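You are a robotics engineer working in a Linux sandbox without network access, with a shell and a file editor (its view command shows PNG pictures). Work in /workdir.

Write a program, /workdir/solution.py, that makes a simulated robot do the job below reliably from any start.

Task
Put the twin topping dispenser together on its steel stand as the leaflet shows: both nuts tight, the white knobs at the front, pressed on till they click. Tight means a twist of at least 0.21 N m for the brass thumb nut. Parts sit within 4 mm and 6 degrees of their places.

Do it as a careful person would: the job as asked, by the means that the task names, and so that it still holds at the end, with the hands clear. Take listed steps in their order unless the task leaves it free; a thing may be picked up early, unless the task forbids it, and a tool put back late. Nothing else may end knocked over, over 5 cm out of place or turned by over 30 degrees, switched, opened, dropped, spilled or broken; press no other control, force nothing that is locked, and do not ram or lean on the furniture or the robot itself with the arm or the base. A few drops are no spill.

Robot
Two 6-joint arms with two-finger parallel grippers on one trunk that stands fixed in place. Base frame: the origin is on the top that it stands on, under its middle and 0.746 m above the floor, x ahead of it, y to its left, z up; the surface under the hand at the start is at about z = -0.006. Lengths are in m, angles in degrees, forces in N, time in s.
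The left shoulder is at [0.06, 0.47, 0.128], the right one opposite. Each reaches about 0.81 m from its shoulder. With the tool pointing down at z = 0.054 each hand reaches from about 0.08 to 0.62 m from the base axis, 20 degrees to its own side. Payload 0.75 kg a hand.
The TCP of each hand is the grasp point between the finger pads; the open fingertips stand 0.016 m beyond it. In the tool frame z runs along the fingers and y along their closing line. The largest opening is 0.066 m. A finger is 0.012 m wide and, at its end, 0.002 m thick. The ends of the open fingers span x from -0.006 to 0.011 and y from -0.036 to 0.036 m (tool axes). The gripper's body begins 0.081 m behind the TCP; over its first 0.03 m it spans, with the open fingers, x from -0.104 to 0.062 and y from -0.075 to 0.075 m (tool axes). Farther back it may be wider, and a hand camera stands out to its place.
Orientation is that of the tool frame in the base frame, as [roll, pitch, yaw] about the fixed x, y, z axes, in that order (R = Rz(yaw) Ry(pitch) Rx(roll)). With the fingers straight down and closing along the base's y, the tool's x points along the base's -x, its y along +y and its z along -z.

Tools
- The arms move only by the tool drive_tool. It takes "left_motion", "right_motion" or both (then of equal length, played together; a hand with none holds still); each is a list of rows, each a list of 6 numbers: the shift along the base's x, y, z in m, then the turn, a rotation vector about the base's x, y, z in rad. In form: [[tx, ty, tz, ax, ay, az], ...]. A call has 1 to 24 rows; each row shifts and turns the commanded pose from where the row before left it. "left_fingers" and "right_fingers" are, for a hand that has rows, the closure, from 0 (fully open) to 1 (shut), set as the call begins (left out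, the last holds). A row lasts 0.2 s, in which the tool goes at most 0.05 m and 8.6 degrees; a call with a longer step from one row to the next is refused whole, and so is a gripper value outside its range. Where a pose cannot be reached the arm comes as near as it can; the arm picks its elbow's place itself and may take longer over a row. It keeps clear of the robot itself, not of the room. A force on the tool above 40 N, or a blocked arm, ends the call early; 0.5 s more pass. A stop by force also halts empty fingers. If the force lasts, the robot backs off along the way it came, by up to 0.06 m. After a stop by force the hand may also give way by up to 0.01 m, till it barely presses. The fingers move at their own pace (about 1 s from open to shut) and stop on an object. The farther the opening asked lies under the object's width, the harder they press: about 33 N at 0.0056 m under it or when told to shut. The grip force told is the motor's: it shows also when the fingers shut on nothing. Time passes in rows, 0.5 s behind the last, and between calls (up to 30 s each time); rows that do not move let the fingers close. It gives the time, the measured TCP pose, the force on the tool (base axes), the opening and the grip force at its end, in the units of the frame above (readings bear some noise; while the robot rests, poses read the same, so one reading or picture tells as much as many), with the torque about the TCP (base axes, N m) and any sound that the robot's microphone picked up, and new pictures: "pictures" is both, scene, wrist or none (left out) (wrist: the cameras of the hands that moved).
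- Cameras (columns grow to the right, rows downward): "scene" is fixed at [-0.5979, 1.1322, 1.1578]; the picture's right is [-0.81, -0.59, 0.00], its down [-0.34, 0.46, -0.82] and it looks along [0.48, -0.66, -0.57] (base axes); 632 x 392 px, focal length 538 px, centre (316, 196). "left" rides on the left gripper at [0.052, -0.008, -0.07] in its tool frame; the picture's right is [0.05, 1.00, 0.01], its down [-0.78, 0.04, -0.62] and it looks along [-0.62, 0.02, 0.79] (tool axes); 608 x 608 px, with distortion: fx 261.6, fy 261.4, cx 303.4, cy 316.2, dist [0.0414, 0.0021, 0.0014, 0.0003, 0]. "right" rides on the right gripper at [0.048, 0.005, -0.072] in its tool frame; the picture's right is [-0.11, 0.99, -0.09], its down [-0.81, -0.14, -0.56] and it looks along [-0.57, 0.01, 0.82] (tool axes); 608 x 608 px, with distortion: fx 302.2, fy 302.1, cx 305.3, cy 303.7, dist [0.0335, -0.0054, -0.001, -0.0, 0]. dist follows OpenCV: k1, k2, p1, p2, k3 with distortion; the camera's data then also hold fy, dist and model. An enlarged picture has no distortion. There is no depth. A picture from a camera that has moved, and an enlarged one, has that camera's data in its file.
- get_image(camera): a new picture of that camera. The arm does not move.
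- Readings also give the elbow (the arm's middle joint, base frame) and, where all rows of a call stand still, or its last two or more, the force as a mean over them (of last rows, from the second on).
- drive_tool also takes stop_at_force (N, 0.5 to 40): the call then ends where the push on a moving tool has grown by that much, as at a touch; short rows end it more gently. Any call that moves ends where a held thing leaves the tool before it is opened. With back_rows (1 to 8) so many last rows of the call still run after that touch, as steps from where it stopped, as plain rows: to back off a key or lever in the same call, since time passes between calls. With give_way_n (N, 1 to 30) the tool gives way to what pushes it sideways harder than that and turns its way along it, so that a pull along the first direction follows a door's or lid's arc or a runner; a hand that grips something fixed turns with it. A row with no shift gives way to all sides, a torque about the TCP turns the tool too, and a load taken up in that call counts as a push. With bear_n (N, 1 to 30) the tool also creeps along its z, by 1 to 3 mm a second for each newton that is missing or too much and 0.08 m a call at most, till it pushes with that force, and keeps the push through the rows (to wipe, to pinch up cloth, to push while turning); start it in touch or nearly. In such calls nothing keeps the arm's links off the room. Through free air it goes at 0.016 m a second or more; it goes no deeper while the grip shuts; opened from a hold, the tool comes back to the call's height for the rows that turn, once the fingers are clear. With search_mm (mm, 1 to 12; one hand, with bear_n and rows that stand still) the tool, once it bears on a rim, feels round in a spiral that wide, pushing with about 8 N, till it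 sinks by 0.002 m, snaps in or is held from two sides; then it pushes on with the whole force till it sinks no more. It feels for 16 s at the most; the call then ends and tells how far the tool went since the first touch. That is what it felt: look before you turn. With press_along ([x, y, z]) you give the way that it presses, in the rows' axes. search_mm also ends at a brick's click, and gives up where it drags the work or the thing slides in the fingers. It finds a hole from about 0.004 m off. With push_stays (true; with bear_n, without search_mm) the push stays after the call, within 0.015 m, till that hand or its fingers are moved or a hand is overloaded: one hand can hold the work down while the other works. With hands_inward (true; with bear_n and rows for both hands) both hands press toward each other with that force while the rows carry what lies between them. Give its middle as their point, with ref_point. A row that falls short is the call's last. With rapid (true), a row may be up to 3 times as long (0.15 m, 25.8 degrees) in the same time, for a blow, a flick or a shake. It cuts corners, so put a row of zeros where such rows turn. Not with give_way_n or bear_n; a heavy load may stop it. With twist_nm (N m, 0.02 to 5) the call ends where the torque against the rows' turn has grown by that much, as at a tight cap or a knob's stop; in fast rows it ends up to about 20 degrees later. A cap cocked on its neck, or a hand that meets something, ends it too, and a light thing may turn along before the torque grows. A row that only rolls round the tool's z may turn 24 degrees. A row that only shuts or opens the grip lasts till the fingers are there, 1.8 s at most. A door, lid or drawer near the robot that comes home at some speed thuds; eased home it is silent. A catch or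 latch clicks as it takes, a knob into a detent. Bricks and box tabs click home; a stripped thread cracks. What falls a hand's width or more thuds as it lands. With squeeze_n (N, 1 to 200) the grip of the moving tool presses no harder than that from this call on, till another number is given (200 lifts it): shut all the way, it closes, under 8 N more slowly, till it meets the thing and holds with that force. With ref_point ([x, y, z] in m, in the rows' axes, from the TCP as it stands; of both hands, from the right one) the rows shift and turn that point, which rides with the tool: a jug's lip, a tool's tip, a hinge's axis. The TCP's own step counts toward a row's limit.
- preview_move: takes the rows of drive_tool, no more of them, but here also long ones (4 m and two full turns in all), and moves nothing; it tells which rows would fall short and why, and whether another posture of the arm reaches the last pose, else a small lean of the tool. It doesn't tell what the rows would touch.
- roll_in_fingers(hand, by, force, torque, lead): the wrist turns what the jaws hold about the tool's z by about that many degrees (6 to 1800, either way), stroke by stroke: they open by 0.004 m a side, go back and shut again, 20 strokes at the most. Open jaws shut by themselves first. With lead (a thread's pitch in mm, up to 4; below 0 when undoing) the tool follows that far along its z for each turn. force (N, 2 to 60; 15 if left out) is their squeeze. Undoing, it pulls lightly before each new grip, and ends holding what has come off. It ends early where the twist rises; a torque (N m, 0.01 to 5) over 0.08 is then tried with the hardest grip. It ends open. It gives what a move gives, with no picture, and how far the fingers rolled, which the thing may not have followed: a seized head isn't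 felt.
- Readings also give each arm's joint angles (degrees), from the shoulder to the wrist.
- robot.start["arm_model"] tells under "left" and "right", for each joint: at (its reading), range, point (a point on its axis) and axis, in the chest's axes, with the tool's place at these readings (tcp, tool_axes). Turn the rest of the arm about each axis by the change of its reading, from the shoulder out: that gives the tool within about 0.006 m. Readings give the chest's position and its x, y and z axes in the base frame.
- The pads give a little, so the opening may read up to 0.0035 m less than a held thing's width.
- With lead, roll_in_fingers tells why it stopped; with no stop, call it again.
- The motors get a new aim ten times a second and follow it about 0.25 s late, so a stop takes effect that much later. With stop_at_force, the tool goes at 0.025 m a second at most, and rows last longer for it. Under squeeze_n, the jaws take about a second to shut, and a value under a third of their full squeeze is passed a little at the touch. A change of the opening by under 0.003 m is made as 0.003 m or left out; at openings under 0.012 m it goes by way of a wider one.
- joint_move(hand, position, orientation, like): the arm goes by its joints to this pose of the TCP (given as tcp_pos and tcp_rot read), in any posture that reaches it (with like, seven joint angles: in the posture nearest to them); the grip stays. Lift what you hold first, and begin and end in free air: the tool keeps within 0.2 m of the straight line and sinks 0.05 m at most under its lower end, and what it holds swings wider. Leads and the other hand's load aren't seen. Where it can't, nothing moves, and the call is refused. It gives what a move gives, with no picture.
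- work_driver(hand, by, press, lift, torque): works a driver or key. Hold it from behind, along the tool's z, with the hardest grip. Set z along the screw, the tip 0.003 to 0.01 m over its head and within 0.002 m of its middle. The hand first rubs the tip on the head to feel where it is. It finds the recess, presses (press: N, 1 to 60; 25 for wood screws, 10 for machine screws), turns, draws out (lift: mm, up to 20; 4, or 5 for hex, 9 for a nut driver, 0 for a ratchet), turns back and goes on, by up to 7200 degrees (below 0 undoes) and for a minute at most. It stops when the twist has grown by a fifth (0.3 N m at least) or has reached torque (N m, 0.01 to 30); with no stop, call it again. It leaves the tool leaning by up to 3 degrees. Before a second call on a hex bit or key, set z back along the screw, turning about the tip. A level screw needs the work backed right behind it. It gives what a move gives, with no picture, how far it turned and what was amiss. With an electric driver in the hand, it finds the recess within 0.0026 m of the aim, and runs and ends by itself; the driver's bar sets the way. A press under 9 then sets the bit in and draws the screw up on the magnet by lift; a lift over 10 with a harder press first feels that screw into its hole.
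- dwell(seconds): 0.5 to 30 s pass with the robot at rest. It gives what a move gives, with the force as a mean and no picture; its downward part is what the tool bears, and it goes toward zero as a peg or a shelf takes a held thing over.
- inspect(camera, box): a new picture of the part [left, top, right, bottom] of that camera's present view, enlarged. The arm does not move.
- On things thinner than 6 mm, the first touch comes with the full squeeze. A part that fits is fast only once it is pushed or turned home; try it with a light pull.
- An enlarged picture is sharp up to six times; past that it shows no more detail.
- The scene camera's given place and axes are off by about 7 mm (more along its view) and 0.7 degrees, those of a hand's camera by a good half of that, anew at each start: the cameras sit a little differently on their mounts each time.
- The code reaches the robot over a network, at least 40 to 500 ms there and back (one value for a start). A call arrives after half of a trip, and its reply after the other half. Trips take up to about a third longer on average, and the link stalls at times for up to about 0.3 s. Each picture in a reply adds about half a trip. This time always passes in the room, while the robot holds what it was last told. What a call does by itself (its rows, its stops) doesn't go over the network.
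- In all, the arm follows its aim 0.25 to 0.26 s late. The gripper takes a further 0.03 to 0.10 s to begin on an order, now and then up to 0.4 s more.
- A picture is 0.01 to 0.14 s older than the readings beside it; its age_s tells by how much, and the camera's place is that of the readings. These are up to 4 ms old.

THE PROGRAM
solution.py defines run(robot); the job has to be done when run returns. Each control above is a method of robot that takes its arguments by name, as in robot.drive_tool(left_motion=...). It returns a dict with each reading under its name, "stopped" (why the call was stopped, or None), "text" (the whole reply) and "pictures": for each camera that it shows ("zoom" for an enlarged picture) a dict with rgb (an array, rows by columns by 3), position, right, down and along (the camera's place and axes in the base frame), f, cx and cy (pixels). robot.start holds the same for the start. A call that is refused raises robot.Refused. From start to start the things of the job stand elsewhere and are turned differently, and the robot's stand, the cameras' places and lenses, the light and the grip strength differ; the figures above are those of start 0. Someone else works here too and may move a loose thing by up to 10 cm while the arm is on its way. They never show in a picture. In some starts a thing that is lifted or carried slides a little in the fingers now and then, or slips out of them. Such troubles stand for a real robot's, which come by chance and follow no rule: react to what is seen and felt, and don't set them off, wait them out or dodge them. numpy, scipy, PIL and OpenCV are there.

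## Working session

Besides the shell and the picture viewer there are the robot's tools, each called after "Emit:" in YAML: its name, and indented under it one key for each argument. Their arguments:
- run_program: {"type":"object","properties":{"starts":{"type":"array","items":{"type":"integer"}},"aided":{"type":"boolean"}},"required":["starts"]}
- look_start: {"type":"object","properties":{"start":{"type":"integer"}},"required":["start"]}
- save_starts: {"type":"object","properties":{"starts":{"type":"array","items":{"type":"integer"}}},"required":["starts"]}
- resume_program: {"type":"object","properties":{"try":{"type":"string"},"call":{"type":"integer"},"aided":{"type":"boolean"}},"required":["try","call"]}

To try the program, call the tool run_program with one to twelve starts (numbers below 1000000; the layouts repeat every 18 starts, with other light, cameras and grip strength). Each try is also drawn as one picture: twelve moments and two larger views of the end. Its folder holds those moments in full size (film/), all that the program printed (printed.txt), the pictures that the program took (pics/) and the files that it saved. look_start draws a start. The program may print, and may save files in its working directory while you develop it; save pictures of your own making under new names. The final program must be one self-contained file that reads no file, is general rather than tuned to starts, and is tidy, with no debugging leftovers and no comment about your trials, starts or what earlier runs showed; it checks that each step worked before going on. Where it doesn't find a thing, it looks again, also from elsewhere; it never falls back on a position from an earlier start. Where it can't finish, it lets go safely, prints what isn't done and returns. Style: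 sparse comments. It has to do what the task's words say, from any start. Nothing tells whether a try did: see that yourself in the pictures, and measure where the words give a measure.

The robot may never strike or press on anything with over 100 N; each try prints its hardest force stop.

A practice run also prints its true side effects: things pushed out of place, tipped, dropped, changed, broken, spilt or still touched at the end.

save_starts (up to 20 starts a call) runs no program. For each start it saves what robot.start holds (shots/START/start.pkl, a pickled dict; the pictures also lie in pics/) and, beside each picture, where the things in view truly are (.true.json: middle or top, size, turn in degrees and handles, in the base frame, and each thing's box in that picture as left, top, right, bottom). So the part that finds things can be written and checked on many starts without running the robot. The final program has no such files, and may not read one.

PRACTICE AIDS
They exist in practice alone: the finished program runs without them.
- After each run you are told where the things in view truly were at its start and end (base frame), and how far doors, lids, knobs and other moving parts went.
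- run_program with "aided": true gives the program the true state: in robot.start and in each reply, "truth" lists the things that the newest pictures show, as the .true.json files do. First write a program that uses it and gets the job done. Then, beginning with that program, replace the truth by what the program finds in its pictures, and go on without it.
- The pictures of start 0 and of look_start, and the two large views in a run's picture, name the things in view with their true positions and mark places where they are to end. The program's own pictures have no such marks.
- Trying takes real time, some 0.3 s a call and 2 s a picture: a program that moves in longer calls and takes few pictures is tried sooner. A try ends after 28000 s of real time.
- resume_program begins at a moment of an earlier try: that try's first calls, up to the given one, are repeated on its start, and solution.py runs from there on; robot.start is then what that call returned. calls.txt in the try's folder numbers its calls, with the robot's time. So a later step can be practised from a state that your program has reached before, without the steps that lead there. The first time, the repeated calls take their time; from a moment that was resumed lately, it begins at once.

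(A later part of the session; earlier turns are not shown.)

```bash
cd /workdir && cat src/10_geom.py src/65_plan.py
```

```text
"""Assembles the twin topping dispenser: dish, bridge, nuts, chutes, wheels, hoppers, knobs, lids."""
import collections
import copy
import functools
import itertools

import cv2
import numpy as np
from scipy.sparse import csr_matrix
from scipy.sparse.csgraph import dijkstra
from scipy.spatial import ConvexHull
from scipy.spatial.transform import Rotation

MM = 1e-3
DEG = np.pi / 180


class Failed(Exception):
    """A step did not work."""


class Lost(Failed):
    """A body is not where it was thought to be."""

    def __init__(self, body, how):
        super().__init__(f"a {body.kind} {how}")
        self.body = body


# ---------------------------------------------------------------- poses

def shift(x=0.0, y=0.0, z=0.0):
    T = np.eye(4)
    T[:3, 3] = x, y, z
    return T


def turn(x=0.0, y=0.0, z=0.0):
    T = np.eye(4)
    T[:3, :3] = cv2.Rodrigues(np.array([x, y, z], float))[0]
    return T


def inv(T):
    out = np.eye(4)
    out[:3, :3] = T[:3, :3].T
    out[:3, 3] = -T[:3, 3] @ T[:3, :3]
    return out


def apply(T, points):
    return np.asarray(points) @ T[:3, :3].T + T[:3, 3]


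def between(A, B):
    """Shift and rotation vector that lead from pose A to pose B."""
    return np.r_[B[:3, 3] - A[:3, 3], Rotation.from_matrix(B[:3, :3] @ A[:3, :3].T).as_rotvec()]


def stepped(T, step):
    out = turn(*step[3:6]) @ T
    out[:3, 3] = T[:3, 3] + step[:3]
    return out


def apart(A, B):
    step = between(A, B)
    return norm(step[:3]), norm(step[3:])


def heading(T):
    return np.arctan2(T[1, 0], T[0, 0])


def direction(bearing, rise):
    return np.array([np.cos(bearing) * np.cos(rise), np.sin(bearing) * np.cos(rise), np.sin(rise)])


def norm(v):
    return np.sqrt(np.sum(np.square(v), axis=-1))


def unit(v):
    return v / np.maximum(norm(v), 1e-12)[..., None]


UP = np.array([0.0, 0.0, 1.0])
DOWN = turn(y=np.pi)


# ---------------------------------------------------------------- arm model

UPPER_ARM = np.array([0.0595, 0.0, 0.3])
FOREARM = 0.3
WRIST_TO_TCP = 0.1997
JOINT_LOW = np.array([-168, -98, 20, -168, 12, -168]) * DEG
JOINT_HIGH = np.array([168, 67, 170, 168, 122, 168]) * DEG
JOINT_MARGIN = np.array([6, 6, 16, 6, 7, 6]) * DEG
# spread of the joint offsets, of the camera's pose on its bracket and of the pose of the arm's foot
ERROR_SPREAD = np.r_[np.array([0.7, 0.7, 0.7, 2, 2, 4]) * DEG, np.repeat([4 * MM, 0.3 * DEG, 2 * MM, 0.2 * DEG], 3)]


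def read_pose(reply, side):
    T = shift(*reply[side + "_tcp_pos"])
    T[:3, :3] = Rotation.from_euler("xyz", reply[side + "_tcp_rot"], degrees=True).as_matrix()
    return T


def camera_pose(picture):
    T = shift(*picture["position"])
    u, _, v = np.linalg.svd(np.array([picture["right"], picture["down"], picture["along"]]).T)
    T[:3, :3] = u @ v
    return T


class Chain:
    """Kinematics of one arm, with the errors of its joint readings and of its camera's place."""

    def __init__(self, side, start):
        self.side = side
        model = start["arm_model"][side]
        self.shoulder = np.add(model["point"][1], start["chest position"])
        self.out = np.sign(self.shoulder[1])
        mirrored = np.sign(model["axis"][0][2])
        self.signs = np.array([mirrored, 1, 1, mirrored, 1, mirrored])
        self.bracket = inv(read_pose(start, side)) @ camera_pose(start["pictures"][side])
        self.set_errors(np.zeros(18))

    def set_errors(self, errors):
        self.errors, self.offsets = errors, errors[:6]
        self.mount = stepped(self.bracket, errors[6:12])
        self.foot = stepped(shift(*self.shoulder), errors[12:]) @ shift(*-self.shoulder)

    def actual(self, q):
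        """Where the tool truly is at these joint readings."""
        return self.foot @ self.forward(q + self.offsets)

    def readings(self, T):
        """The joint readings at which the tool truly has this pose."""
        return self.inverse(inv(self.foot) @ T) - self.offsets

    def frames(self, q):
        upper = shift(*self.shoulder) @ turn(z=q[0]) @ turn(y=q[1])
        fore = upper @ shift(*UPPER_ARM) @ turn(y=q[2])
        wrist = fore @ shift(z=FOREARM) @ turn(z=q[3])
        return upper, fore, wrist, wrist @ turn(y=q[4]) @ turn(z=q[5]) @ shift(z=WRIST_TO_TCP)

    def forward(self, q):
        return self.frames(q)[3]

    def jacobian(self, q, point):
        upper, fore, wrist, tool = (T[:3] for T in self.frames(q))
        axes = np.array([[0, 0, 1], upper[:, 1], fore[:, 1], fore[:, 2], wrist[:, 1], tool[:, 2]])
        pivots = np.array([upper[:, 3]] * 2 + [fore[:, 3]] + [wrist[:, 3]] * 3)
        return np.r_[np.cross(axes, point - pivots).T, axes.T]

    def inverse(self, T):
        """Joint angles for tool poses; the arm is stretched toward a pose that is too far."""
        w = T[..., :3, 3] - T[..., :3, 2] * WRIST_TO_TCP - self.shoulder
        length, kink = norm(UPPER_ARM), np.arctan2(UPPER_ARM[0], UPPER_ARM[2])
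        bend = np.arccos(np.clip((norm(w) ** 2 - length ** 2 - FOREARM ** 2) / (2 * length * FOREARM), -1, 1))
        q0 = np.arctan2(w[..., 1], w[..., 0])
        q1 = (np.arctan2(norm(w[..., :2]), w[..., 2]) - kink
              - np.arctan2(FOREARM * np.sin(bend), length + FOREARM * np.cos(bend)))
        level = (T[..., 0, :3] + 1j * T[..., 1, :3]) * np.exp(-1j * q0)[..., None]
        pitched = (T[..., 2, :3] + 1j * level.real) * np.exp(-1j * (q1 + bend + kink))[..., None]
        x, y, z = pitched.imag, level.imag, pitched.real
        return np.stack([q0, q1, bend + kink, np.arctan2(y[..., 2], x[..., 2]),
                         np.arccos(np.clip(z[..., 2], -1, 1)), np.arctan2(z[..., 1], -z[..., 0])], -1)

    def strain(self, T):
        """How awkward tool poses are for the arm; infinite where they are out of reach."""
        q = self.readings(T)
        leeway = np.minimum(q - JOINT_LOW, JOINT_HIGH - q)
        cost = 3 * np.exp(-leeway / JOINT_MARGIN).sum(-1) + norm(q[..., [3, 5]] / 2.5) ** 2
        return np.where(leeway.min(-1) > 2 * DEG, cost, np.inf)
# ---------------------------------------------------------------- choosing grips and viewpoints

# where the pads meet a part, the angle of the closing line to its y, its width there, how far
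# from the fingertips it lies, and how much less that grip is liked
HOLDS = {"dish": [((0, y, 15), 90, 56, 8, abs(y) / 15) for y in (0, -28, 28, -55, 55)]
         + [((x, y, 14), 90, 3, 8, 4 + abs(y) / 15) for x in (-26.5, 26.5) for y in (0, -45, 45)]
         + [((0, y, 14), 0, 3, 8, 8) for y in (-83.5, 83.5)],
         "bridge": [((0, 0, 4), 90, 56, 9, 0)],
         "nut": [((0, 0, 10), across, 30, 7, 0) for across in range(0, 180, 20)],
         "chute": [((0, 0, 38), 90, 46, 10, 0), ((0, 0, 40), 0, 56, 12, 0.5)],
         "wheel": [((-1, 0, 19), 0, 24.3, 9, 0), ((0, 0, 15), 90, 36, 7.5, 14)],
         "hopper": [((x, 0, 106), 0, 56, 12, abs(x) / 80) for x in (0, -24, 24)]
         + [((x, 0, 116), 90, 3, 10, 7) for x in (-46.5, 46.5)],
         "knob": [((-1, 0, 0), 0, 34.4, 8, 0), ((0, 0, 0), 90, 26, 9, 2)],
         "lid": [((0, 0, 21.5), 0, 12, 6.5, 0), ((0, 0, 21.5), 90, 37, 6.5, 0.3)]}
HALF_TURN = [np.eye(4), turn(z=np.pi)]


class Grip:
    """A pose of the tool in a part's frame."""

    def __init__(self, shape, pose, width, cost):
        self.pose, self.width, self.cost = pose, width, cost
        points = apply(inv(pose), shape.points)
        self.depth = FINGERTIP - points[np.abs(points[:, 0]) < 0.025, 2].min()

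    def opening(self, play):
        return min(self.width + play, OPENING)

    def backed(self, gap):
        """The pose drawn back till the fingertips are this far from the part."""
        return self.pose @ shift(z=-self.depth - gap)


@functools.lru_cache(maxsize=None)
def grips_of(kind, scale):
    shape, grips = shape_of(kind, scale), []
    for (point, across, width, depth, cost), flip, lean in itertools.product(HOLDS[kind], (0, 180), range(-70, 71, 10)):
        pose = (shift(*np.multiply(point, MM * scale)) @ turn(z=(across + flip) * DEG) @ turn(y=-lean * DEG) @ DOWN
                @ shift(0 if kind == "nut" else -2 * MM, 0, depth * scale * MM - FINGERTIP))
        hand = hand_bodies(pose, (width * scale + 4) * MM)
        if all(gap_between(piece, (shape, np.eye(4)), MM) > 0.8 * MM for piece in hand):
            grips.append(Grip(shape, pose, width * MM * scale, cost + (lean / 60) ** 2))
    return grips


def same_poses(kind):
    """The turns of a part that make no difference in its seat."""
    if kind in ("wheel", "knob"):
        return [turn(x=angle * DEG) for angle in range(0, 360, 15)]
    return [turn(z=angle * DEG) for angle in range(0, 360, 20)] if kind == "nut" else HALF_TURN


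def free_spots(rig, body, count=12):
    """Places on the table with room for a body, spread apart."""
    grid = level_grid(rig.table + 0.008, 0.02, (0.08, 0.52), (-0.48, 0.49)).reshape(-1, 3)
    room = np.full(len(grid), 0.07)
    for shape, pose in rig.fixtures + rig.rests + [(b.shape, b.placed) for b in rig.bodies if b is not body]:
        corners = apply(pose, shape.corners)
        sides = ConvexHull(corners[:, :2]).equations
        room = np.minimum(room, (grid[:, :2] @ sides[:, :2].T + sides[:, 2]).max(1) - norm(body.shape.high[:2]))
    chosen = []
    while len(chosen) < count and room.max() > 0.005:
        chosen.append(grid[np.argmax(room - 0.01 * norm(grid - [0.27, 0, 0]))])
        room[norm(grid - chosen[-1]) < 0.11] = 0
    return [spot[:2] for spot in chosen]


def interim_poses(rig, body):
    """Where a body can be put down to be taken anew."""
    height = rig.table - body.shape.low[2]
    return [shift(*spot, height) @ turn(z=angle * DEG) for spot in free_spots(rig, body) for angle in range(0, 360, 30)]


def lifted(tool):
    """Tool poses drawn up from the table and a little back."""
    raised = tool.copy()
    raised[..., :3, 3] += 0.04 * unit(UP - tool[..., :3, 2])
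    return raised


def levered(rig, body):
    """The pose into which a knob is levered out of its rest, if it is wedged lengthwise between the rails."""
    if body.kind == "knob" and rig.knob_rest:
        along, across, _ = apply(inv(body.pose), rig.knob_rest.pose[:3, 3])
        if 0.025 < abs(along) < 0.048 and abs(across) < 0.015:
            pivot = shift(np.sign(along) * body.shape.high[0], 0, body.shape.low[2])
            return shift(z=-2 * MM) @ body.pose @ pivot @ turn(y=np.sign(along) * 30 * DEG) @ inv(pivot)


def crowding(rig, arm, body, tools, width):
    """How tight the room is for a hand that works on a body in these poses; infinite if there is none."""
    skip, cost = (body, rig.other(arm)), 0
    for q in map(arm.readings, tools):
        fingers = rig.clearance(arm, q, width, skip, pieces=slice(2), enough=3 * MM)
        rest = rig.clearance(arm, q, width, skip, pieces=slice(2, 4), enough=20 * MM)
        if fingers < 0.8 * MM or rest < 5 * MM or arm.kept_out(q, width):
            return np.inf
        cost = max(cost, 2 - fingers / (3 * MM) - rest / (20 * MM))
    return cost


Transfer = collections.namedtuple("Transfer", "arm grip pose")


def transfers(rig, body, seats, approach):
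    """The cheapest chain of transfers that brings a body to one of the seats, and its cost."""
    grips = grips_of(body.kind, rig.scale)
    hands = list(itertools.product(rig.arms, grips))
    poses = np.array([body.placed] * 2 + seats + interim_poses(rig, body))
    count, seated = len(poses), slice(2, 2 + len(seats))
    tools = poses[:, None, None] @ [(g.pose, g.pose, g.backed(0.03)) for g in grips]
    tools = np.moveaxis(tools, 2, 0)
    tools[1] = lifted(tools[0])
    tools[1, seated] = approach @ tools[0, seated]
    freed = levered(rig, body)
    if freed is not None:
        tools[1, 0] = freed @ [g.pose for g in grips]
    costs = np.concatenate([arm.strain(tools).max(0) + [1 + g.cost / 2 for g in grips] for arm in rig.arms], 1)
    for failed in rig.setbacks:
        costs += np.tile(3 * np.exp(-np.sum(((tools[0] - failed) / [0.6, 0.6, 0.6, 0.025]) ** 2, (2, 3))), 2)
    if body.kind == "nut":
        costs[seated, [g.pose[2, 2] > -0.999 for _, g in hands]] = np.inf
    if body.kind == "knob":
        levers = np.array([norm(apply(inv(seats[0]), arm.shoulder)[1:]) for arm, _ in hands])
        costs[seated] += 80 * np.maximum(levers - 0.47, 0) + [4 * (1 - g.pose[0, 2]) ** 2 for _, g in hands]
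        by_ends = np.array([abs(g.pose[0, 1]) > 0.5 for _, g in hands])
        costs[seated, by_ends] = costs[0, ~by_ends & (freed is not None)] = np.inf
    # nodes: the body's pose, the end, the other poses, then each arm with each grip
    lengths = np.zeros((count + len(hands),) * 2)
    lengths[:count, count:] = np.where(costs < np.inf, costs, 0)
    lengths[count:, 2:count] = lengths[2:count, count:].T
    lengths[seated] = np.arange(len(lengths)) == 1

    @functools.lru_cache(maxsize=None)
    def extra(pose, hand):
        if pose == 1:
            return 0
        arm, grip = hands[hand - count]
        width = grip.opening(7 * MM if 0 < pose < seated.stop else 12 * MM)
        passed = [*poses[pose] @ [grip.pose, grip.backed(0.02)]] + ([] if pose or freed is None else [freed @ grip.pose])
        return crowding(rig, arm, body, passed, width)

    way, cost = lazy_shortest(csr_matrix(lengths), lambda *leg: extra(*sorted(leg)))
    return [Transfer(*hands[hand - count], poses[pose]) for hand, pose in zip(way[1:-1:2], way[2::2])], cost


def resting_pose(rig, arm):
    """Where an arm can lay aside what it holds."""
    poses = np.array(interim_poses(rig, arm.held))
    tools = poses[:, None] @ [arm.grip.pose, arm.grip.backed(0.03)]
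    costs = np.maximum(arm.strain(tools), arm.strain(lifted(tools))).max(1)
    for i in np.argsort(costs):
        if costs[i] < np.inf and crowding(rig, arm, arm.held, tools[i], arm.grip.opening(7 * MM)) < np.inf:
            return poses[i]
    raise Failed(f"there is no room to put a {arm.held.kind} down")


def steadying_grip(rig, arm, body, pushed):
    """The grip on a body that leaves the other arm room, both where it is and at the joint angles it pushes toward."""
    other, options = rig.other(arm), []
    for grip in grips_of(body.kind, rig.scale):
        tools = body.placed @ [grip.pose, grip.backed(0.03)]
        cost = arm.strain(tools).max() + grip.cost / 2 + 15 * (tools[0] - body.placed)[0, 3]
        if cost < np.inf:
            own = robot_bodies(arm, arm.readings(tools[0]), OPENING)
            now, ahead = (min(gap_between(a, b, 0.04) for a in own for b in robot_bodies(other, q, other.width))
                          for q in (other.q, pushed))
            if now > 0.015:
                options.append((cost - 40 * ahead + crowding(rig, arm, body, tools, OPENING), grip))
    cost, grip = min(options, key=lambda option: option[0], default=(np.inf, None))
    return grip if cost < np.inf else None


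def aimed(arm, eye, point):
    """The tool's pose that puts its camera at the eye, with the point in view clear of the fingers."""
    frames = []
    for sight, up in ((unit(point - eye), [0, 0, 1]), (unit(np.array([-0.2, 0, 1])), [-1, 0, 0])):
        side = unit(np.cross(up, sight))
        frames.append(np.c_[side, np.cross(sight, side), sight])
    tool = shift(*eye)
    tool[:3, :3] = frames[0] @ frames[1].T
    return tool @ shift(*-arm.mount[:3, 3])


def sights(rig, arm, point, distance, rises):
    """The directions from which an arm can look at a point of the table, each with its joint angles."""
    for bearing, rise in itertools.product(range(0, 360, 30), rises):
        sight = direction(bearing * DEG, rise * DEG)
        tool = aimed(arm, point + distance * sight, point)
        if arm.strain(tool) < np.inf and rig.clearance(arm, arm.readings(tool), skip=[rig.other(arm)]) >= 0.03:
            yield sight, arm.readings(tool)


def viewpoints(rig, arm, bodies, spots, radius, count=2):
    """Joint angles from which an arm's camera sees most of these bodies around the spots, from differing sides."""
    middle, other, options = np.mean(spots, 0), rig.other(arm), []
    blockers = [(b.shape, b.placed) for b in rig.bodies] + robot_bodies(other, other.q, other.width)
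    groups = []
    for body, spot in itertools.product(bodies, spots):
        points = apply(body.placed, body.shape.points)
        points = points[norm(points - spot) < radius]
        groups += [points[::len(points) // 70 + 1]] * bool(len(points))
    for bearing, rise in itertools.product(np.arange(30, 200, 15) * DEG * arm.out, np.array([12, 25, 40, 55]) * DEG):
        sight = direction(bearing, rise)
        for distance in (0.22, 0.27, 0.33):
            tool = aimed(arm, middle + distance * sight, middle)
            if arm.strain(tool) < np.inf and tool[2, 3] > 0.16 and rig.clearance(arm, arm.readings(tool), enough=0.04) > 0.035:
                seen = [np.mean(~hidden(middle + distance * sight, points, blockers)) + 0.02 for points in groups]
                options.append((np.exp(np.mean(np.log(seen))) / np.sqrt(distance), sight, arm.readings(tool)))
                break
    chosen = []
    while options and len(chosen) < count:
        chosen.append(max(options, key=lambda o: o[0] * np.prod([norm(np.cross(o[1], c[1])) for c in chosen])))
    return [q for _, _, q in chosen[::-1]]
```

```bash
cd /workdir && cat src/40_fit.py src/45_find.py
```

```text
# ---------------------------------------------------------------- fitting shapes to edges

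class Body:
    """A shape with a pose: in the base frame or, while an arm or another body holds it, in that one's frame."""

    def __init__(self, kind, shape, pose):
        self.kind, self.shape, self.pose = kind, shape, pose
        self.holder, self.agreement = None, 0.0

    @property
    def placed(self):
        return self.holder.placed @ self.pose if self.holder else self.pose

    def frame(self, view):
        return self.holder.pose_in(view) if self.holder else np.eye(4)

    def pose_in(self, view):
        return self.frame(view) @ self.pose

    def hand_to(self, holder):
        self.pose, self.holder = inv(holder.placed) @ self.placed if holder else self.placed, holder

    def stack(self):
        """This body and those that it rests on."""
        return [self] + (self.holder.stack() if isinstance(self.holder, Body) else [])


def hidden(eye, points, blockers):
    """Which points lie behind one of the (shape, pose) pairs."""
    out = np.zeros(len(points), bool)
    rays = points - eye
    for shape, pose in blockers:
        middle = apply(pose, shape.middle) - eye
        nearest = np.clip(rays @ middle / np.sum(rays * rays, 1), 0, 1)[:, None] * rays
        near = np.flatnonzero(~out & (norm(nearest - middle) < shape.radius))
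        if len(near):
            back = inv(pose)
            out[near] = shape.hides(apply(back, eye), apply(back, points[near])).any(1)
    return out


class Outline:
    """The edge points of a body that a view shows, and the picture's edges beside each."""

    def __init__(self, view, body, others=(), gap=3.5):
        self.view, self.body = view, body
        shape, pose = body.shape, body.pose_in(view)
        eye = apply(inv(pose), view.eye)
        index = shape.facing(eye)
        points = apply(pose, shape.points[index])
        pixels = view.project(points)
        along = view.project(apply(pose, shape.points[index] + shape.tangents[index] * 1e-4)) - pixels
        run = np.cumsum(norm(along) * shape.lengths[index] / 1e-4) // gap
        keep = np.flatnonzero((np.diff(run, prepend=-1) > 0) & view.shows(pixels, 5))
        if len(keep):
            keep = keep[sample(view.fingers, pixels[None, keep])[0] == 0]
            keep = keep[~shape.hides(eye, shape.points[index[keep]]).any(1)]
            blockers = [(b.shape, b.pose_in(view)) for b in others if b is not body] + view.links
            keep = keep[~hidden(view.eye, points[keep], blockers)]
        self.index, self.pixels, self.along = index[keep], pixels[keep], unit(along[keep])
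        self.across = self.along[:, ::-1] * [1, -1]
        self.pixel_size = view.pixel_size(apply(pose, shape.middle))

    def __len__(self):
        return len(self.index)

    def search(self, reach):
        """Finds the edges within so many pixels: their offsets across the outline, and their clearness from 0 to 1."""
        steps = np.arange(-reach - 2, reach + 3)
        spots = (self.pixels[:, None, None] + self.along[:, None, None] * np.arange(-2.4, 3, 1.6)[:, None, None]
                 + self.across[:, None, None] * steps[:, None])
        strips = sample(self.view.tones, spots.reshape(len(self), -1, 2)).reshape(len(self), 4, -1, 3).mean(1)
        slope = norm(strips[:, 2:] - strips[:, :-2])
        before, here, after = slope[:, :-2], slope[:, 1:-1], slope[:, 2:]
        strongest = cv2.dilate(slope, np.ones((1, 7)))[:, 1:-1]
        peak = (here > before) & (here >= after) & (here > 0.3 * strongest)
        strength = np.maximum(here - self.view.grain, 0) * peak
        self.clearness = strength / (strength + 2 * self.view.grain + 4)
        self.offsets = steps[2:-2] + np.clip(vertex_offset(before, here, after), -0.5, 0.5)
        return self

    def points(self):
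        return apply(self.body.pose_in(self.view), self.body.shape.points[self.index])

    def misses(self, tolerance):
        """Each point's distance to its likeliest edge, in pixels, and that edge's weight."""
        moved = np.sum((self.view.project(self.points()) - self.pixels) * self.across, 1)
        gaps = self.offsets - moved[:, None]
        likely = self.clearness * np.exp(-0.5 * (gaps / tolerance) ** 2)
        best = np.arange(len(self)), likely.argmax(1)
        return gaps[best], likely[best]

    def gradients(self):
        points = self.points()
        moved = self.view.project(points[:, None] + np.eye(3) * 1e-5) - self.view.project(points)[:, None]
        return np.sum(moved * self.across[:, None], 2) / 1e-5


VIEW_SPREAD = np.repeat([0.7 * MM, 0.12 * DEG], 3)
ADRIFT = np.repeat([3 * MM, 3 * DEG], 3)
LYING = np.array([20 * MM, 20 * MM, 0.7 * MM, 0.05 * DEG, 0.05 * DEG, 20 * DEG])


def fit(spreads, views, others=(), start=3 * MM, end=0.3 * MM, steady=True):
    """Moves bodies till their outlines lie on the pictures' edges.

    Each body is tied to its present pose by its spread, given in the base frame. Unless the views are steady they are
    corrected as well, which makes the bodies' poses exact relative to each other.
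    """
    bodies = list(spreads)
    stations = {}
    for view in views:
        stations.setdefault(view.joints[view.arm].round(3).tobytes(), []).append(view)
    stiffness = np.concatenate(list(spreads.values()) + [VIEW_SPREAD * (1e-3 if steady else 1)] * len(stations)) ** -2
    state = np.zeros(len(stiffness))
    for tolerance in np.geomspace(start, end, int(np.log2(start / end) * 1.3) + 2):
        outlines = []
        for (j, station), body in itertools.product(enumerate(stations.values(), len(bodies)), bodies):
            stack = [b for b in body.stack() if b in spreads]
            columns = np.concatenate([6 * i + np.arange(6) for i in [j, *map(bodies.index, stack)]])
            for outline in filter(None, (Outline(view, body, others) for view in station)):
                width = np.clip(tolerance / outline.pixel_size, 0.8, 16)
                outlines.append((outline.search(int(3 * width) + 2), width, stack, columns))
        for _ in range(4):
            normal, pull = np.diag(stiffness), -stiffness * state
            for outline, width, stack, columns in outlines:
                view, points, slope = outline.view, outline.points(), outline.gradients()
                miss, weight = outline.misses(width)
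                pivots = [view.eye] + [b.pose_in(view)[:3, 3] for b in stack]
                effect = np.hstack([np.c_[slope, np.cross(points - pivot, slope)] for pivot in pivots])
                effect[:, :6] *= -1
                weighted = effect.T * weight / (1.5 * width) ** 2
                normal[np.ix_(columns, columns)] += weighted @ effect
                pull[columns] += weighted @ miss
            steps = np.linalg.solve(normal, pull)
            state += steps
            steps = steps.reshape(-1, 6)
            for body, step in zip(bodies, steps):
                pose = body.pose_in(views[-1])
                axis = pose[:3, :3] @ ROUND_ABOUT.get(body.kind, (0, 0, 0))
                step[3:] -= axis * (axis @ step[3:])
                body.pose = inv(body.frame(views[-1])) @ stepped(pose, step)
            for station, step in zip(stations.values(), steps[len(bodies):]):
                for view in station:
                    view.pose = stepped(view.pose, step)


def agreement(body, views, others=(), tolerance=0.6 * MM):
    """How much of a body's outline lies on edges of the pictures, from 0 to 1."""
    weights = [np.zeros(15)]
    for outline in filter(None, (Outline(view, body, others) for view in views)):
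        width = np.clip(tolerance / outline.pixel_size, 0.9, 4)
        weights.append(outline.search(int(3 * width)).misses(width)[1])
    return np.concatenate(weights).mean()


def refit(body, guesses, views, others, good=0.52):
    """Fits a body from one guess of its pose after the other, till it fits well. Tells how well the best one does."""
    results = []
    for body.pose in guesses:
        fit({body: ADRIFT}, views, others, 3.5 * MM, 0.5 * MM)
        results.append((agreement(body, views, others, 0.8 * MM), body.pose))
        if results[-1][0] > good:
            break
    score, body.pose = max(results, key=lambda result: result[0])
    log("refit", [round(r[0], 2) for r in results]) if len(results) > 1 else None
    return score


def best_views(body, views, others, count):
    shown = np.array([len(Outline(view, body, others)) for view in views])
    return [views[i] for i in np.argsort(-shown)[:count] if shown[i] > 0.25 * shown.max()]
# ---------------------------------------------------------------- finding things on the table

COUNTS = {"stand": 1, "bridge": 1, "dish": 1, "wheel": 2, "nut": 2, "knob": 2, "lid": 2, "chute": 2, "hopper": 2}
# brightness, redness and blueness against the table's, each with its spread
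COLOURS = {"table": ((0, 0, 0), (0.25, 0.04, 0.035)),
           "stand": ((0.45, 0.1, 0.08), (0.35, 0.09, 0.09)),
           "leaflet": ((0.3, 0.09, 0.05), (0.3, 0.09, 0.09)),
           "knob": ((0.55, 0.11, 0.08), (0.25, 0.09, 0.09)),
           "bridge": ((-0.4, -0.04, 0.4), (0.45, 0.15, 0.12)),
           "dish": ((-0.75, 0.09, 0.12), (0.45, 0.09, 0.09)),
           "lid": ((-0.6, 0.09, 0.12), (0.45, 0.09, 0.09)),
           "chute": ((-0.65, 0.05, 0.13), (0.45, 0.09, 0.09)),
           "hopper": ((-0.25, 0.05, 0.12), (0.3, 0.07, 0.07)),
           "wheel": ((-0.45, 1.05, 0.1), (0.5, 0.25, 0.22)),
           "nut": ((-0.3, 0.28, -0.8), (0.4, 0.22, 0.22))}
SURE = 0.36
SCALES = np.arange(0.89, 1.135, 0.01).round(2)
HEIGHTS = {"bridge": 11.3, "wheel": 20, "knob": 22}


def top_colours(views, table):
    """The table and what lies on it, seen from above in the terms of COLOURS; not a number where no view shows it."""
    grid, layers = level_grid(table + 18 * MM), []
    for view in views:
        pixels = view.project(grid)
        seen = view.shows(pixels, 2) & (sample(view.fingers, pixels) == 0) & (view.eye[2] - table > 0.5 * norm(grid - view.eye))
        layer = np.log(sample(view.rgb, pixels).astype(np.float32) + 8)
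        if seen.any():
            green = layer[seen] @ [-1, 2, -1]
            layer -= np.median(layer[seen][green >= np.quantile(green, 0.3)], 0)
        layers.append(np.where(seen[..., None], layer, np.nan))
    layers = np.sort(layers, 0)
    median = np.take_along_axis(layers, (np.isfinite(layers).sum(0, keepdims=True) - 1) // 2, 0)[0]
    colours = median @ np.array([[1 / 3, 1, 0], [1 / 3, -1, -1], [1 / 3, 0, 1]])
    colours[..., 0] = np.maximum(colours[..., 0], -0.9)
    return colours


def table_area(colours):
    bare = cv2.morphologyEx(np.uint8(norm(colours / COLOURS["table"][1]) < 2), cv2.MORPH_OPEN, np.ones((5, 5)))
    patches = cv2.findContours(bare, cv2.RETR_EXTERNAL, cv2.CHAIN_APPROX_SIMPLE)[0]
    inner = [p for p in patches if cv2.contourArea(p) > 300 and np.abs(TOP_Y[0] + CELL * p[..., 0]).min() < 0.45]
    top = cv2.fillConvexPoly(np.zeros_like(bare), cv2.convexHull(np.concatenate(inner)), 1) if inner else bare
    return cv2.dilate(top, np.ones((15, 15)))


def likeness(colours, kind):
    own, table = (np.exp(-0.5 * norm((colours - COLOURS[k][0]) / COLOURS[k][1]) ** 2) for k in (kind, "table"))
    return np.nan_to_num(own / (own + table + 0.1)).astype(np.float32)


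def stamp(image, corners, origin, value):
    """Fills the ground under these corners in a map of the table."""
    cells = np.round((corners[:, :2] - origin) / CELL).astype(np.int32)
    return cv2.fillConvexPoly(image, cv2.convexHull(cells[:, ::-1].copy()), value)


def spots(like, shape, count):
    """The places and headings where a map of likeness best has this shape."""
    corners = shape.corners[shape.corners[:, 2] < 0.045]
    half = int(norm(corners[:, :2]).max() / CELL) + 6
    best, headings = np.full(like.shape, -1.0), np.zeros(like.shape)
    for angle in np.arange(-90, 90, 3 if shape.radius > 0.07 else 15) * DEG:
        inside = stamp(np.zeros((2 * half + 1,) * 2, np.float32), apply(turn(z=angle), corners), -half * CELL, 1)
        around = cv2.dilate(inside, np.ones((9, 9))) - inside
        score = cv2.filter2D(like, -1, inside / inside.sum() - 0.6 * around / around.sum(), borderType=cv2.BORDER_CONSTANT)
        best, headings = np.maximum(best, score), np.where(score > best, angle, headings)
    grid = level_grid(0)
    for _ in range(count):
        peak = np.unravel_index(best.argmax(), best.shape)
        if best[peak] < 0.12:
            return
        yield grid[peak][:2], headings[peak]
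        best[norm(grid - grid[peak]) < 0.035] = -1


def edge_field(view):
    """The picture's edges as their doubled directions, spread over a few pixels."""
    if view.field is None:
        dx, dy = (cv2.Sobel(view.tones, cv2.CV_32F, *order, scale=0.25) for order in ((1, 0), (0, 1)))
        doubled = np.stack([(dx * dx - dy * dy).sum(2), 2 * (dx * dy).sum(2)], -1)
        slope = np.sqrt(norm(doubled))
        strength = np.maximum(slope - view.grain, 0)
        clearness = strength / (cv2.dilate(strength, np.ones((5, 5))) + 2 * view.grain + 4)
        view.field = blur(unit(doubled) * clearness[..., None], 1.0)
    return view.field


def slide(body, views, reach):
    """Shifts a body over the table to where its outline best meets the edges, and tells how well."""
    steps = np.arange(-reach, reach + MM, 2 * MM)
    shifts = np.stack(np.meshgrid(steps, steps), -1).reshape(-1, 2).astype(np.float32)
    total, count = np.zeros(len(shifts)), 10
    for view in views:
        outline = Outline(view, body, gap=6)
        if outline:
            points = outline.points()[:, None]
            motion = (view.project(points + np.eye(3)[:2] * MM) - view.project(points)).astype(np.float32) / MM
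            x, y = outline.across.T
            field = sample(edge_field(view), outline.pixels[:, None].astype(np.float32) + shifts @ motion)
            total += np.einsum("psk,kp->s", field, np.float32([x * x - y * y, 2 * x * y]))
            count += len(outline)
    body.pose = shift(*shifts[total.argmax()]) @ body.pose
    return total.max() / count


def headings_to_try(kind, shape, guess):
    if kind in ("stand", "bridge", "dish"):
        return guess + np.arange(-5, 6) * DEG
    whole = {"nut": DEG, "wheel": 2 * np.pi}.get(kind, np.pi)
    return np.arange(0, whole, 5 * MM / norm(shape.high[:2]))


def best_fitting(trials, views, others, reach, rough_views=4):
    """The one of these roughly placed bodies that the views bear out best."""
    trials = sorted(trials, key=lambda body: -slide(body, views[:rough_views], reach))[:4]
    for body in trials if views else []:
        fit({body: LYING}, views, others, 2 * MM, 0.5 * MM)
        body.agreement = agreement(body, views, others)
    return max(trials, key=lambda body: body.agreement)


def find(kind, count, scale, table, colours, views, others, fixtures):
    """Up to so many bodies of a kind that are not among the others."""
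    shape, like = shape_of(kind, scale), likeness(colours, kind) * table_area(colours)
    for taken, pose in fixtures + [(b.shape, b.placed) for b in others]:
        corners = apply(pose, taken.corners)
        if corners[:, 2].min() < table + 0.045:
            stamp(like, corners[corners[:, 2] < table + 0.045], (TOP_X[0], TOP_Y[0]), 0)
    found = []
    for place, guess in spots(like, shape, 14):
        level = shift(*place, table + HEIGHTS.get(kind, 0) * MM * scale)
        if len(found) < count and all(apart(level, b.pose)[0] > 0.75 * shape.radius for b in found):
            trials = [Body(kind, shape, level @ turn(z=angle)) for angle in headings_to_try(kind, shape, guess)]
            near = best_views(trials[0], views, others + found, 7)
            body = best_fitting(trials, near, others + found, np.clip(shape.radius / 3, 0.014, 0.04))
            if body.agreement > SURE and all(apart(body.pose, b.pose)[0] > 0.025 for b in others + found):
                found.append(body)
    return found


def bored_end(knob, view):
    """Toward which end of its x a knob is open, told by whether the end in view has a dark middle."""
    end = np.sign(apply(inv(knob.pose), view.eye)[0])
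    rings = apply(ALONG_X, np.array([circle(radius, 13 * end) for radius in (3, 11.5)]) * knob.shape.high[0] / 13)
    middle, rim = np.median(sample(view.rgb, view.project(apply(knob.pose, rings))).mean(2), 1)
    log("bore", middle / rim, end)
    return end if middle < 0.88 * rim else -end


def rough_scale(table, colours, views):
    """The scale that the dispenser's parts share."""
    scores = np.zeros(len(SCALES))
    for kind in ("stand", "bridge"):
        shape = shape_of(kind, 1.0)
        for place, guess in spots(likeness(colours, kind), shape, 1):
            level = shift(*place, table + HEIGHTS.get(kind, 0) * MM)
            trials = [Body(kind, shape, level @ turn(z=angle)) for angle in headings_to_try(kind, shape, guess)]
            near = best_views(trials[0], views, [], 4)
            pose = max(trials, key=lambda body: slide(body, near, 0.036)).pose
            scores += [slide(Body(kind, shape_of(kind, scale), pose), near, 0.036) for scale in SCALES]
    return SCALES[scores.argmax()]


def find_leaflet(table, colours, views, stand):
    """The board with the leaflet, found by the long white edge at its foot."""
    white = stamp(likeness(colours, "leaflet"), apply(stand.pose, 1.1 * stand.shape.corners), (TOP_X[0], TOP_Y[0]), 0)
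    edges = np.maximum(white - np.roll(white, 6, 0), 0) * (level_grid(0)[..., 0] > 0.3)
    for place, guess in spots(edges * table_area(colours), Shape([box(6, 205, 1)]), 1):
        trials = [Body("leaflet", shape_of("leaflet", scale), shift(*place, table) @ turn(z=guess + angle) @ shift(0.085 * scale))
                  for scale in SCALES for angle in np.linspace(-1.5, 1.5, 4) * DEG]
        near = best_views(trials[len(trials) // 2], views, [], 7)
        yield best_fitting(trials, near, [], 0.024, len(near))


def find_rest(knobs, table, views, others):
    """The wooden rest on which the knobs lie, across it or lengthwise."""
    trials = [Body("rest", shape_of("rest", scale), shift(*knob.pose[:2, 3], table)
                   @ turn(z=heading(knob.pose) + (quarter + angle) * DEG) @ shift(0.036 * scale))
              for knob in knobs[:1] for quarter in range(0, 360, 90) for angle in range(-12, 13, 4) for scale in SCALES[3:-5:2]]
    if trials:
        return best_fitting(trials, best_views(knobs[0], views, others, 7), others, 0.01)


def growth(bodies, views, others):
    """By what factor the pictures show these bodies larger than their shapes."""
    moment, weight = 0.0, 1e-9
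    for body, view in itertools.product(bodies, views):
        outline = Outline(view, body, others)
        if outline:
            miss, trust = outline.search(5).misses(2)
            effect = np.sum(outline.gradients() * (outline.points() - body.pose[:3, 3]), 1)
            moment, weight = moment + trust @ (effect * miss), weight + trust @ effect ** 2
    return 1 + moment / weight
```

```bash
cd /workdir && cat src/32_parts.py src/35_robot.py; cat build.py dev/go.sh dev/x_dev.py dev/x_full.py dev/x_nut.py dev/ed.py
```

```text
# ---------------------------------------------------------------- the dispenser's parts, in mm
# In a part's frame x runs from front to back, y along the bridge and z up.

ALONG_X = turn(y=np.pi / 2)
POST_Y, POST_TOP, STUD_TOP, WINDOW_Y = 125, 105, 125, 50


def wall(*rings):
    """A closed wall from the rings along which the corners of its cross section run."""
    rings = np.array(rings, float)
    return [Solid(rings[:, i - 1], rings[:, i]) for i in range(rings.shape[1])]


def bar(length, y, z, radius):
    """A bar along x with rounded edges."""
    ends = (rounded(np.ptp(z) / 2, np.ptp(span(y)) / 2, end, radius) for end in span(length))
    return Solid(*ends).moved(shift(0, np.mean(span(y)) * MM, np.mean(z) * MM) @ ALONG_X)


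def stand_solids():
    across = turn(z=np.pi / 2)
    plate = [bar(56.7, 139.6, (0, 12.6), 3.1), bar(136.5, 59.8, (0, 12.6), 3.1).moved(across)]
    ribs = paired(bar(69.6, (29.7, 33.6), (11, 16.8), 0.6).moved(across), bar(23.7, (86.5, 90.3), (11, 16.8), 0.6))
    post = [rod(7, (12, 103.4), POST_Y), Solid(circle(7, 103.4, POST_Y), circle(5.8, POST_TOP, POST_Y))]
    stud = [rod(3.95, (POST_TOP, 124), POST_Y), Solid(circle(3.95, 124, POST_Y), circle(2.9, STUD_TOP, POST_Y))]
    return plate + ribs + paired(*post, *stud), []


def dish_solids():
    def ring(inset, z):
        return rounded(28 - inset, 85 - inset, z, 8.5 - inset)

    foot = [ring(3.2 - 3 * np.sin(angle), 3 - 3 * np.cos(angle)) for angle in np.linspace(0, np.pi / 2, 5)]
    return [Solid(ring(2.3, 0.5), ring(2.3, 3))] + wall(*foot, ring(0.2, 19.8), ring(2.7, 19.8), ring(3.4, 0)), []


def bridge_solids():
    z = (0.15, 7.85)
    holes = [hole(4.6, end, facing, y) for y in (-POST_Y, POST_Y) for end, facing in zip(z, (-1, 1))]
    return [box(15.6, 31.4, z)] + paired(box((15.6, 27.9), 139.7, z), box(15.6, (68.6, 139.7), z)), holes


def nut_solids():
    solids = [rod(14.8, (4, 15.2)), Solid(circle(14.8, 15.2), circle(14, 16)), rod(9, (0, 4))]
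    return solids, [hole(4.3, 16, 1), hole(4.3, 0, -1)]


def notched_tube(z, beside_notch):
    return paired(box(23, (25, 28), z), box((20, 23), (6.8, 25), z), box((20, 23), (-25, -6.8), z),
                  box((20, 23), 6.8, beside_notch))


def chute_solids():
    floor = paired(box(20, (15, 25), (24, 27)), box((12, 20), 15, (24, 27)))
    spout = paired(box(15, (15, 18), (0, 24)), box((12, 15), 15, (0, 24)))
    return notched_tube((24, 54), (24, 46.5)) + floor + spout, []


def wheel_solids():
    paddles = [box(1, 22.5, 18).moved(turn(z=k * np.pi / 3)) for k in range(3)]
    shaft = [rod(6, (-44.5, 26)), Solid(circle(4.6, -46), circle(6, -44.5)), rod(9.9, 18)]
    return [s.moved(ALONG_X) for s in shaft + paddles], []


def hopper_solids():
    tabs = paired(box(20, (28.5, 31.5), (0, 18)), box((23.5, 26.5), (11, 25), (0, 18)),
                  box((23.5, 26.5), (-25, -11), (0, 18)))
    funnel = wall(rectangle(23, 28, 36), rectangle(48, 28, 66), rectangle(45, 25, 66), rectangle(20, 25, 36))
    top = paired(box(48, (25, 28), (66, 125)), box((45, 48), 25, (66, 125)))
    return notched_tube((10, 36), (15.5, 36)) + tabs + funnel + top, []


def knob_solids():
    solids = [rod(17.2, (-11, 13)), Solid(circle(15.2, -13), circle(17.2, -11))]
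    return [s.moved(ALONG_X) for s in solids], [hole(7.75, 13, 1, T=ALONG_X)]


def lid_solids():
    return [box(43.7, 23.7, (0, 8)), box(49, 29, (8, 12)), box(18.5, 6, (12, 28))], []


def rest_solids():
    return [box(60, 20, (0, 5))] + paired(box((19.5, 23.5), 20, (5, 9)), box((48.5, 52.5), 20, (5, 9))), []


def leaflet_solids():
    return [Solid(rectangle((-94, -91), 205, 0), rectangle((55, 58), 205, 259)), box((-91, 94), 205, (-2, -1))], []


SOLIDS = {"stand": stand_solids, "dish": dish_solids, "bridge": bridge_solids, "nut": nut_solids,
          "chute": chute_solids, "wheel": wheel_solids, "hopper": hopper_solids, "knob": knob_solids,
          "lid": lid_solids, "rest": rest_solids, "leaflet": leaflet_solids}
ROUND_ABOUT = {"nut": (0, 0, 1), "knob": (1, 0, 0)}


@functools.lru_cache(maxsize=64)
def shape_of(kind, scale):
    return Shape(*SOLIDS[kind](), scale)
FINGER = Shape([Solid(rectangle((-3, 6.3), (0, 2), 16), rectangle((-18, 26), (1, 19), -39)),
                Solid(rectangle((-18, 28), (1, 21), -39), rectangle((-21, 31), (1.5, 24), -48)),
                box((-21, 30), (1.5, 25), (-82, -48))])
PALM = Shape([box((-24, 28), 76, (-114, -80)), box((25, 66), 18, (-102, -76)), box(24, 28, (-215, -114)),
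              box((-106, -20), 36, (-148, -100))])
LINK = Shape([box(28, 32, (-30, 325))])
FOOT = Shape([box((-200, 105), 108, (-10, 20)), rod(75, (20, 170))])
# where the robot will not take a hand
KEEP_OUT = Shape([rod(118, (-10, 94)), rod(62, (94, 140))])
POLE = Shape([rod(54, (-10, 40)), Solid(circle(48, 40), circle(38, 92)),
              Solid(rectangle((-25, 22), 22, 92), rectangle((-330, -130), 30, 800))])


def robot_bodies(arm, joints, width):
    """Shapes and poses of the fingers, the palm, the forearm and the upper arm."""
    upper, fore, _, tool = (arm.foot @ T for T in arm.frames(joints + arm.offsets))
    return hand_bodies(tool, width) + [(LINK, fore), (LINK, upper)]


def hand_bodies(tool, width):
    return [(FINGER, tool @ shift(y=width / 2)), (FINGER, tool @ np.diag([1, -1, 1, 1]) @ shift(y=width / 2)), (PALM, tool)]


def robot_mask(view):
    """Where the camera's own fingers fill its picture."""
    mask = np.zeros(view.rgb.shape[:2], np.uint8)
    for shape, pose in hand_bodies(view.tools[view.arm], view.widths[view.arm])[:2]:
        points = apply(pose, shape.points)
        pixels = view.project(points[(points - view.eye) @ view.pose[:3, 2] > 0.01])
        cv2.fillConvexPoly(mask, cv2.convexHull(pixels.astype(np.int32)), 1)
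    grow = 2 * int(0.014 * view.focal[0]) + 1
    return cv2.dilate(mask, np.ones((grow, grow), np.uint8))
import glob,sys,os
os.chdir('/workdir')
src='\n\n'.join(open(f).read() for f in sorted(glob.glob('src/*.py')))
open('dev/core.py','w').write(src)
if len(sys.argv)>1:
    open('solution.py','w').write(src if sys.argv[1]=='final' else src+'\n\n'+'\n\n'.join(open(f).read() for f in sys.argv[1:]))
#!/bin/bash
# go.sh [run call]
cd /workdir; if [ -n "$1" ]; then sed -i "1s/.*/RESUME=('$1',$2)/" dev/x_full.py; else sed -i "1s/.*/RESUME=None/" dev/x_full.py; fi
python3 build.py dev/x_dev.py dev/x_full.py && python3 -m pyflakes dev/core.py 2>/dev/null | grep -v "'log'\|'show'\|'checkpoint'"; python3 -c "import ast;ast.parse(open('solution.py').read())"
import resource,pickle,time,os,sys,traceback
np.set_printoptions(suppress=True,linewidth=200,precision=2,legacy='1.25')
class Tap:
    def __init__(s,robot,n=0): s.r=robot; s.start=robot.start; s.Refused=robot.Refused; s.n=n; s.log=[]
    def __getattr__(s,name):
        def f(**k):
            s.n+=1; r=getattr(s.r,name)(**k); s.log+=[(name,dict(k),r)]*(s.n<40)
            x=' | '.join(l for l in r['text'].split('\n') if l and not l.startswith(('left_','right_','left joints','right joints','chest','time','stops so far')))
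            if x and name not in('get_image','inspect'): log('  >',name,x[:400])
            return r
        return f
def fmt(x):
    if isinstance(x,np.ndarray) and x.shape==(6,): return '['+' '.join(f'{v:.1f}' for v in x[:3]/MM)+' | '+' '.join(f'{v:.1f}' for v in x[3:]/DEG)+']'
    if isinstance(x,np.ndarray) and x.shape==(3,): return '['+' '.join(f'{v:.1f}' for v in (x/MM if abs(x).max()<.7 else x))+']'
    if isinstance(x,float): return f'{x:.3g}'
    return str(x)
def log(*a):
    print(TAP.n,*map(fmt,a),file=open('log.txt','a') if isinstance(TAP,Tap) else None)
    if isinstance(TAP,Tap) and str(a[0]) in('DONE','ERROR','LOST','FAILED'): print(TAP.n,*map(fmt,a))
def show(tag,views,bodies,size=450):
    ims=[]
    if not views: return
    for v in views:
        im=(255*(v.rgb[...,::-1]/255.)**.7).astype(np.uint8); P=[Outline(v,b,JOB.bodies,gap=3).pixels for b in bodies]; im=np.ascontiguousarray(im)
        for j,px in enumerate(P):
            for p in px: cv2.circle(im,tuple((p*16).astype(int)),6,(0,255,255) if j else (255,0,255),-1,cv2.LINE_AA,4)
        ims.append(cv2.resize(im[::-1,::-1],(608,608)))
    cv2.imwrite(f'v{TAP.n:03d}_{tag}.jpg',np.hstack(ims),[1,92])
    dump(f'v{TAP.n:03d}_{tag}.pkl',views,bodies)
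def state(j):
    return dict(rests=[(s.high,p) for s,p in j.rests],n=TAP.n,table=j.table,scale=j.scale,arms=[(a.errors,(a.lags,a.rising,a.aim),a.bracket) for a in j.arms],reply={k:v for k,v in j.reply.items() if k!='pictures'},
      bodies=[(b.kind,round(b.shape.high[1]/shape_of(b.kind,1.).high[1],4),b.pose if isinstance(b.holder,Arm) else b.placed,isinstance(b.holder,Arm) and b.holder.side) for b in j.bodies],last=j.last_seen,kr=j.knob_rest and (round(j.knob_rest.shape.high[0]/.06,3),j.knob_rest.pose),agree=[b.agreement for b in j.bodies],built={k:j.bodies.index(b) for k,b in j.built.items()})
def dump(f,views,bodies): pickle.dump((state(JOB),[v.raw for v in views],[JOB.bodies.index(b) for b in bodies if b in JOB.bodies]),open(f,'wb'))
def restore(j,s):
    j.table,j.scale=s['table'],s['scale']; A={a.side:a for a in j.arms}; j.reply=s['reply']; j.bodies=[]
    for a,(e,l,b) in zip(j.arms,s['arms']): a.bracket=b; a.set_errors(e); a.lags,a.rising,a.aim=l[:3]; a.read(j.reply)
    for k,sc,p,h in s['bodies']:
        b=Body(k,shape_of(k,sc),p); j.bodies.append(b)
        if h: b.holder=A[h]; A[h].held=b; A[h].held_width=A[h].width; A[h].grip=Grip(b.shape,inv(b.pose),A[h].width,0)
    for b,x in zip(j.bodies,s.get('agree',[.5]*99)): b.agreement=x
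    j.last_seen=s.get('last',{}); j.knob_rest=s.get('kr') and Body('rest',shape_of('rest',s['kr'][0]),s['kr'][1])
    j.rests=[(Shape([box(*h/MM)]),p) for h,p in s.get('rests',[])]
    j.built={k:j.bodies[i] for k,i in s['built'].items()}
    j.stand=j.bodies[0]
    for k,b in j.built.items():
        if k[0]!='stand': b.hand_to(j.support(*k))
    j.lenses={a:View(j.robot.start['pictures'][a.side],a,j.arms,j.robot.start) for a in j.arms}
_vi=View.__init__
def _vinit(s,p,arm,arms,reply): _vi(s,p,arm,arms,reply); s.raw=(p,arm.side,{k:v for k,v in reply.items() if k!='pictures'})
View.__init__=_vinit
def checkpoint(): pickle.dump(state(JOB),open(f'c{TAP.n}.pkl','wb')); log('checkpoint',round(time.time()-T0),'s cpu',round(time.process_time()),'MB',resource.getrusage(0).ru_maxrss//1024)
def begin(robot,resume=None):
    global TAP,JOB,T0
    T0=time.time(); TAP=Tap(robot)
    if robot.start.get('time',0)>1:
        d,n=resume; TAP.start=pickle.load(open(f'/workdir/runs/{d}/start.pkl','rb')); TAP.n=n
    pickle.dump(TAP.start,open('start.pkl','wb')); JOB=Job(TAP)
    if TAP.n:
        import glob; f=f'/workdir/runs/{d}/c{n}.pkl'
        restore(JOB,pickle.load(open(f,'rb')) if os.path.exists(f) else pickle.load(open(glob.glob(f'/workdir/runs/{d}/v{n:03d}*.pkl')[0],'rb'))[0])
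    return JOB
def save_survey():
    L=[]
    for name,k,r in TAP.log:
        if name=='drive_tool': last=r
        if name=='get_image': L.append((k['camera'],r['pictures'][k['camera']],last))
    pickle.dump((TAP.start,L),open('log.pkl','wb'))
RESUME=None
def run(robot):
    job=begin(robot,RESUME)
    try:
        if not job.bodies: job.survey(); save_survey(); TAP.log=[]
        job.assemble(); log('DONE',job.faults)
    except Exception: log('ERROR',traceback.format_exc()[-260:])
    checkpoint()
RESUME=('037_start12',157); SIDE=1
def run(robot):
    job=begin(robot,RESUME); arm=job.arms[0]; w=job.arms[1]; nut=arm.held; opening=arm.width+.016; q0=w.q; seat=job.seat('nut',SIDE)
    print('nut in tool',fmt(nut.pose[:3,3]),'offsets',arm.offsets/DEG)
    job.move(arm,shift(z=.03)@arm.tool,.1,touching=True)
    def sweep(tag,step,**k):
        T=arm.tool; out=[]
        for a in (50,50,50,-75,-75):
            s=job.spin(arm,a*DEG,step*DEG,0,**k); out.append(fmt(between(T,arm.tool)[:3]))
            if s: print(s)
        print(tag,*out,arm.width)
    sweep('air',15.1,squeeze_n=11); sweep('air',15.1,squeeze_n=11); sweep('air slow',7,squeeze_n=11); sweep('air twist',15.1,squeeze_n=11,twist_nm=.2); sweep('air full',15.1,squeeze_n=200)
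def sub(f,*pairs):
    f='/workdir/'+f; s=open(f).read()
    for a,b in zip(pairs[::2],pairs[1::2]):
        assert s.count(a)>=1,('missing',f,a)
        s=s.replace(a,b)
    open(f,'w').write(s)

def rep(f,a,b,new):
    f='/workdir/'+f; s=open(f).read(); i=s.index(a); j=s.index(b,i+1) if b else len(s)
    open(f,'w').write(s[:i]+new+s[j:])
```

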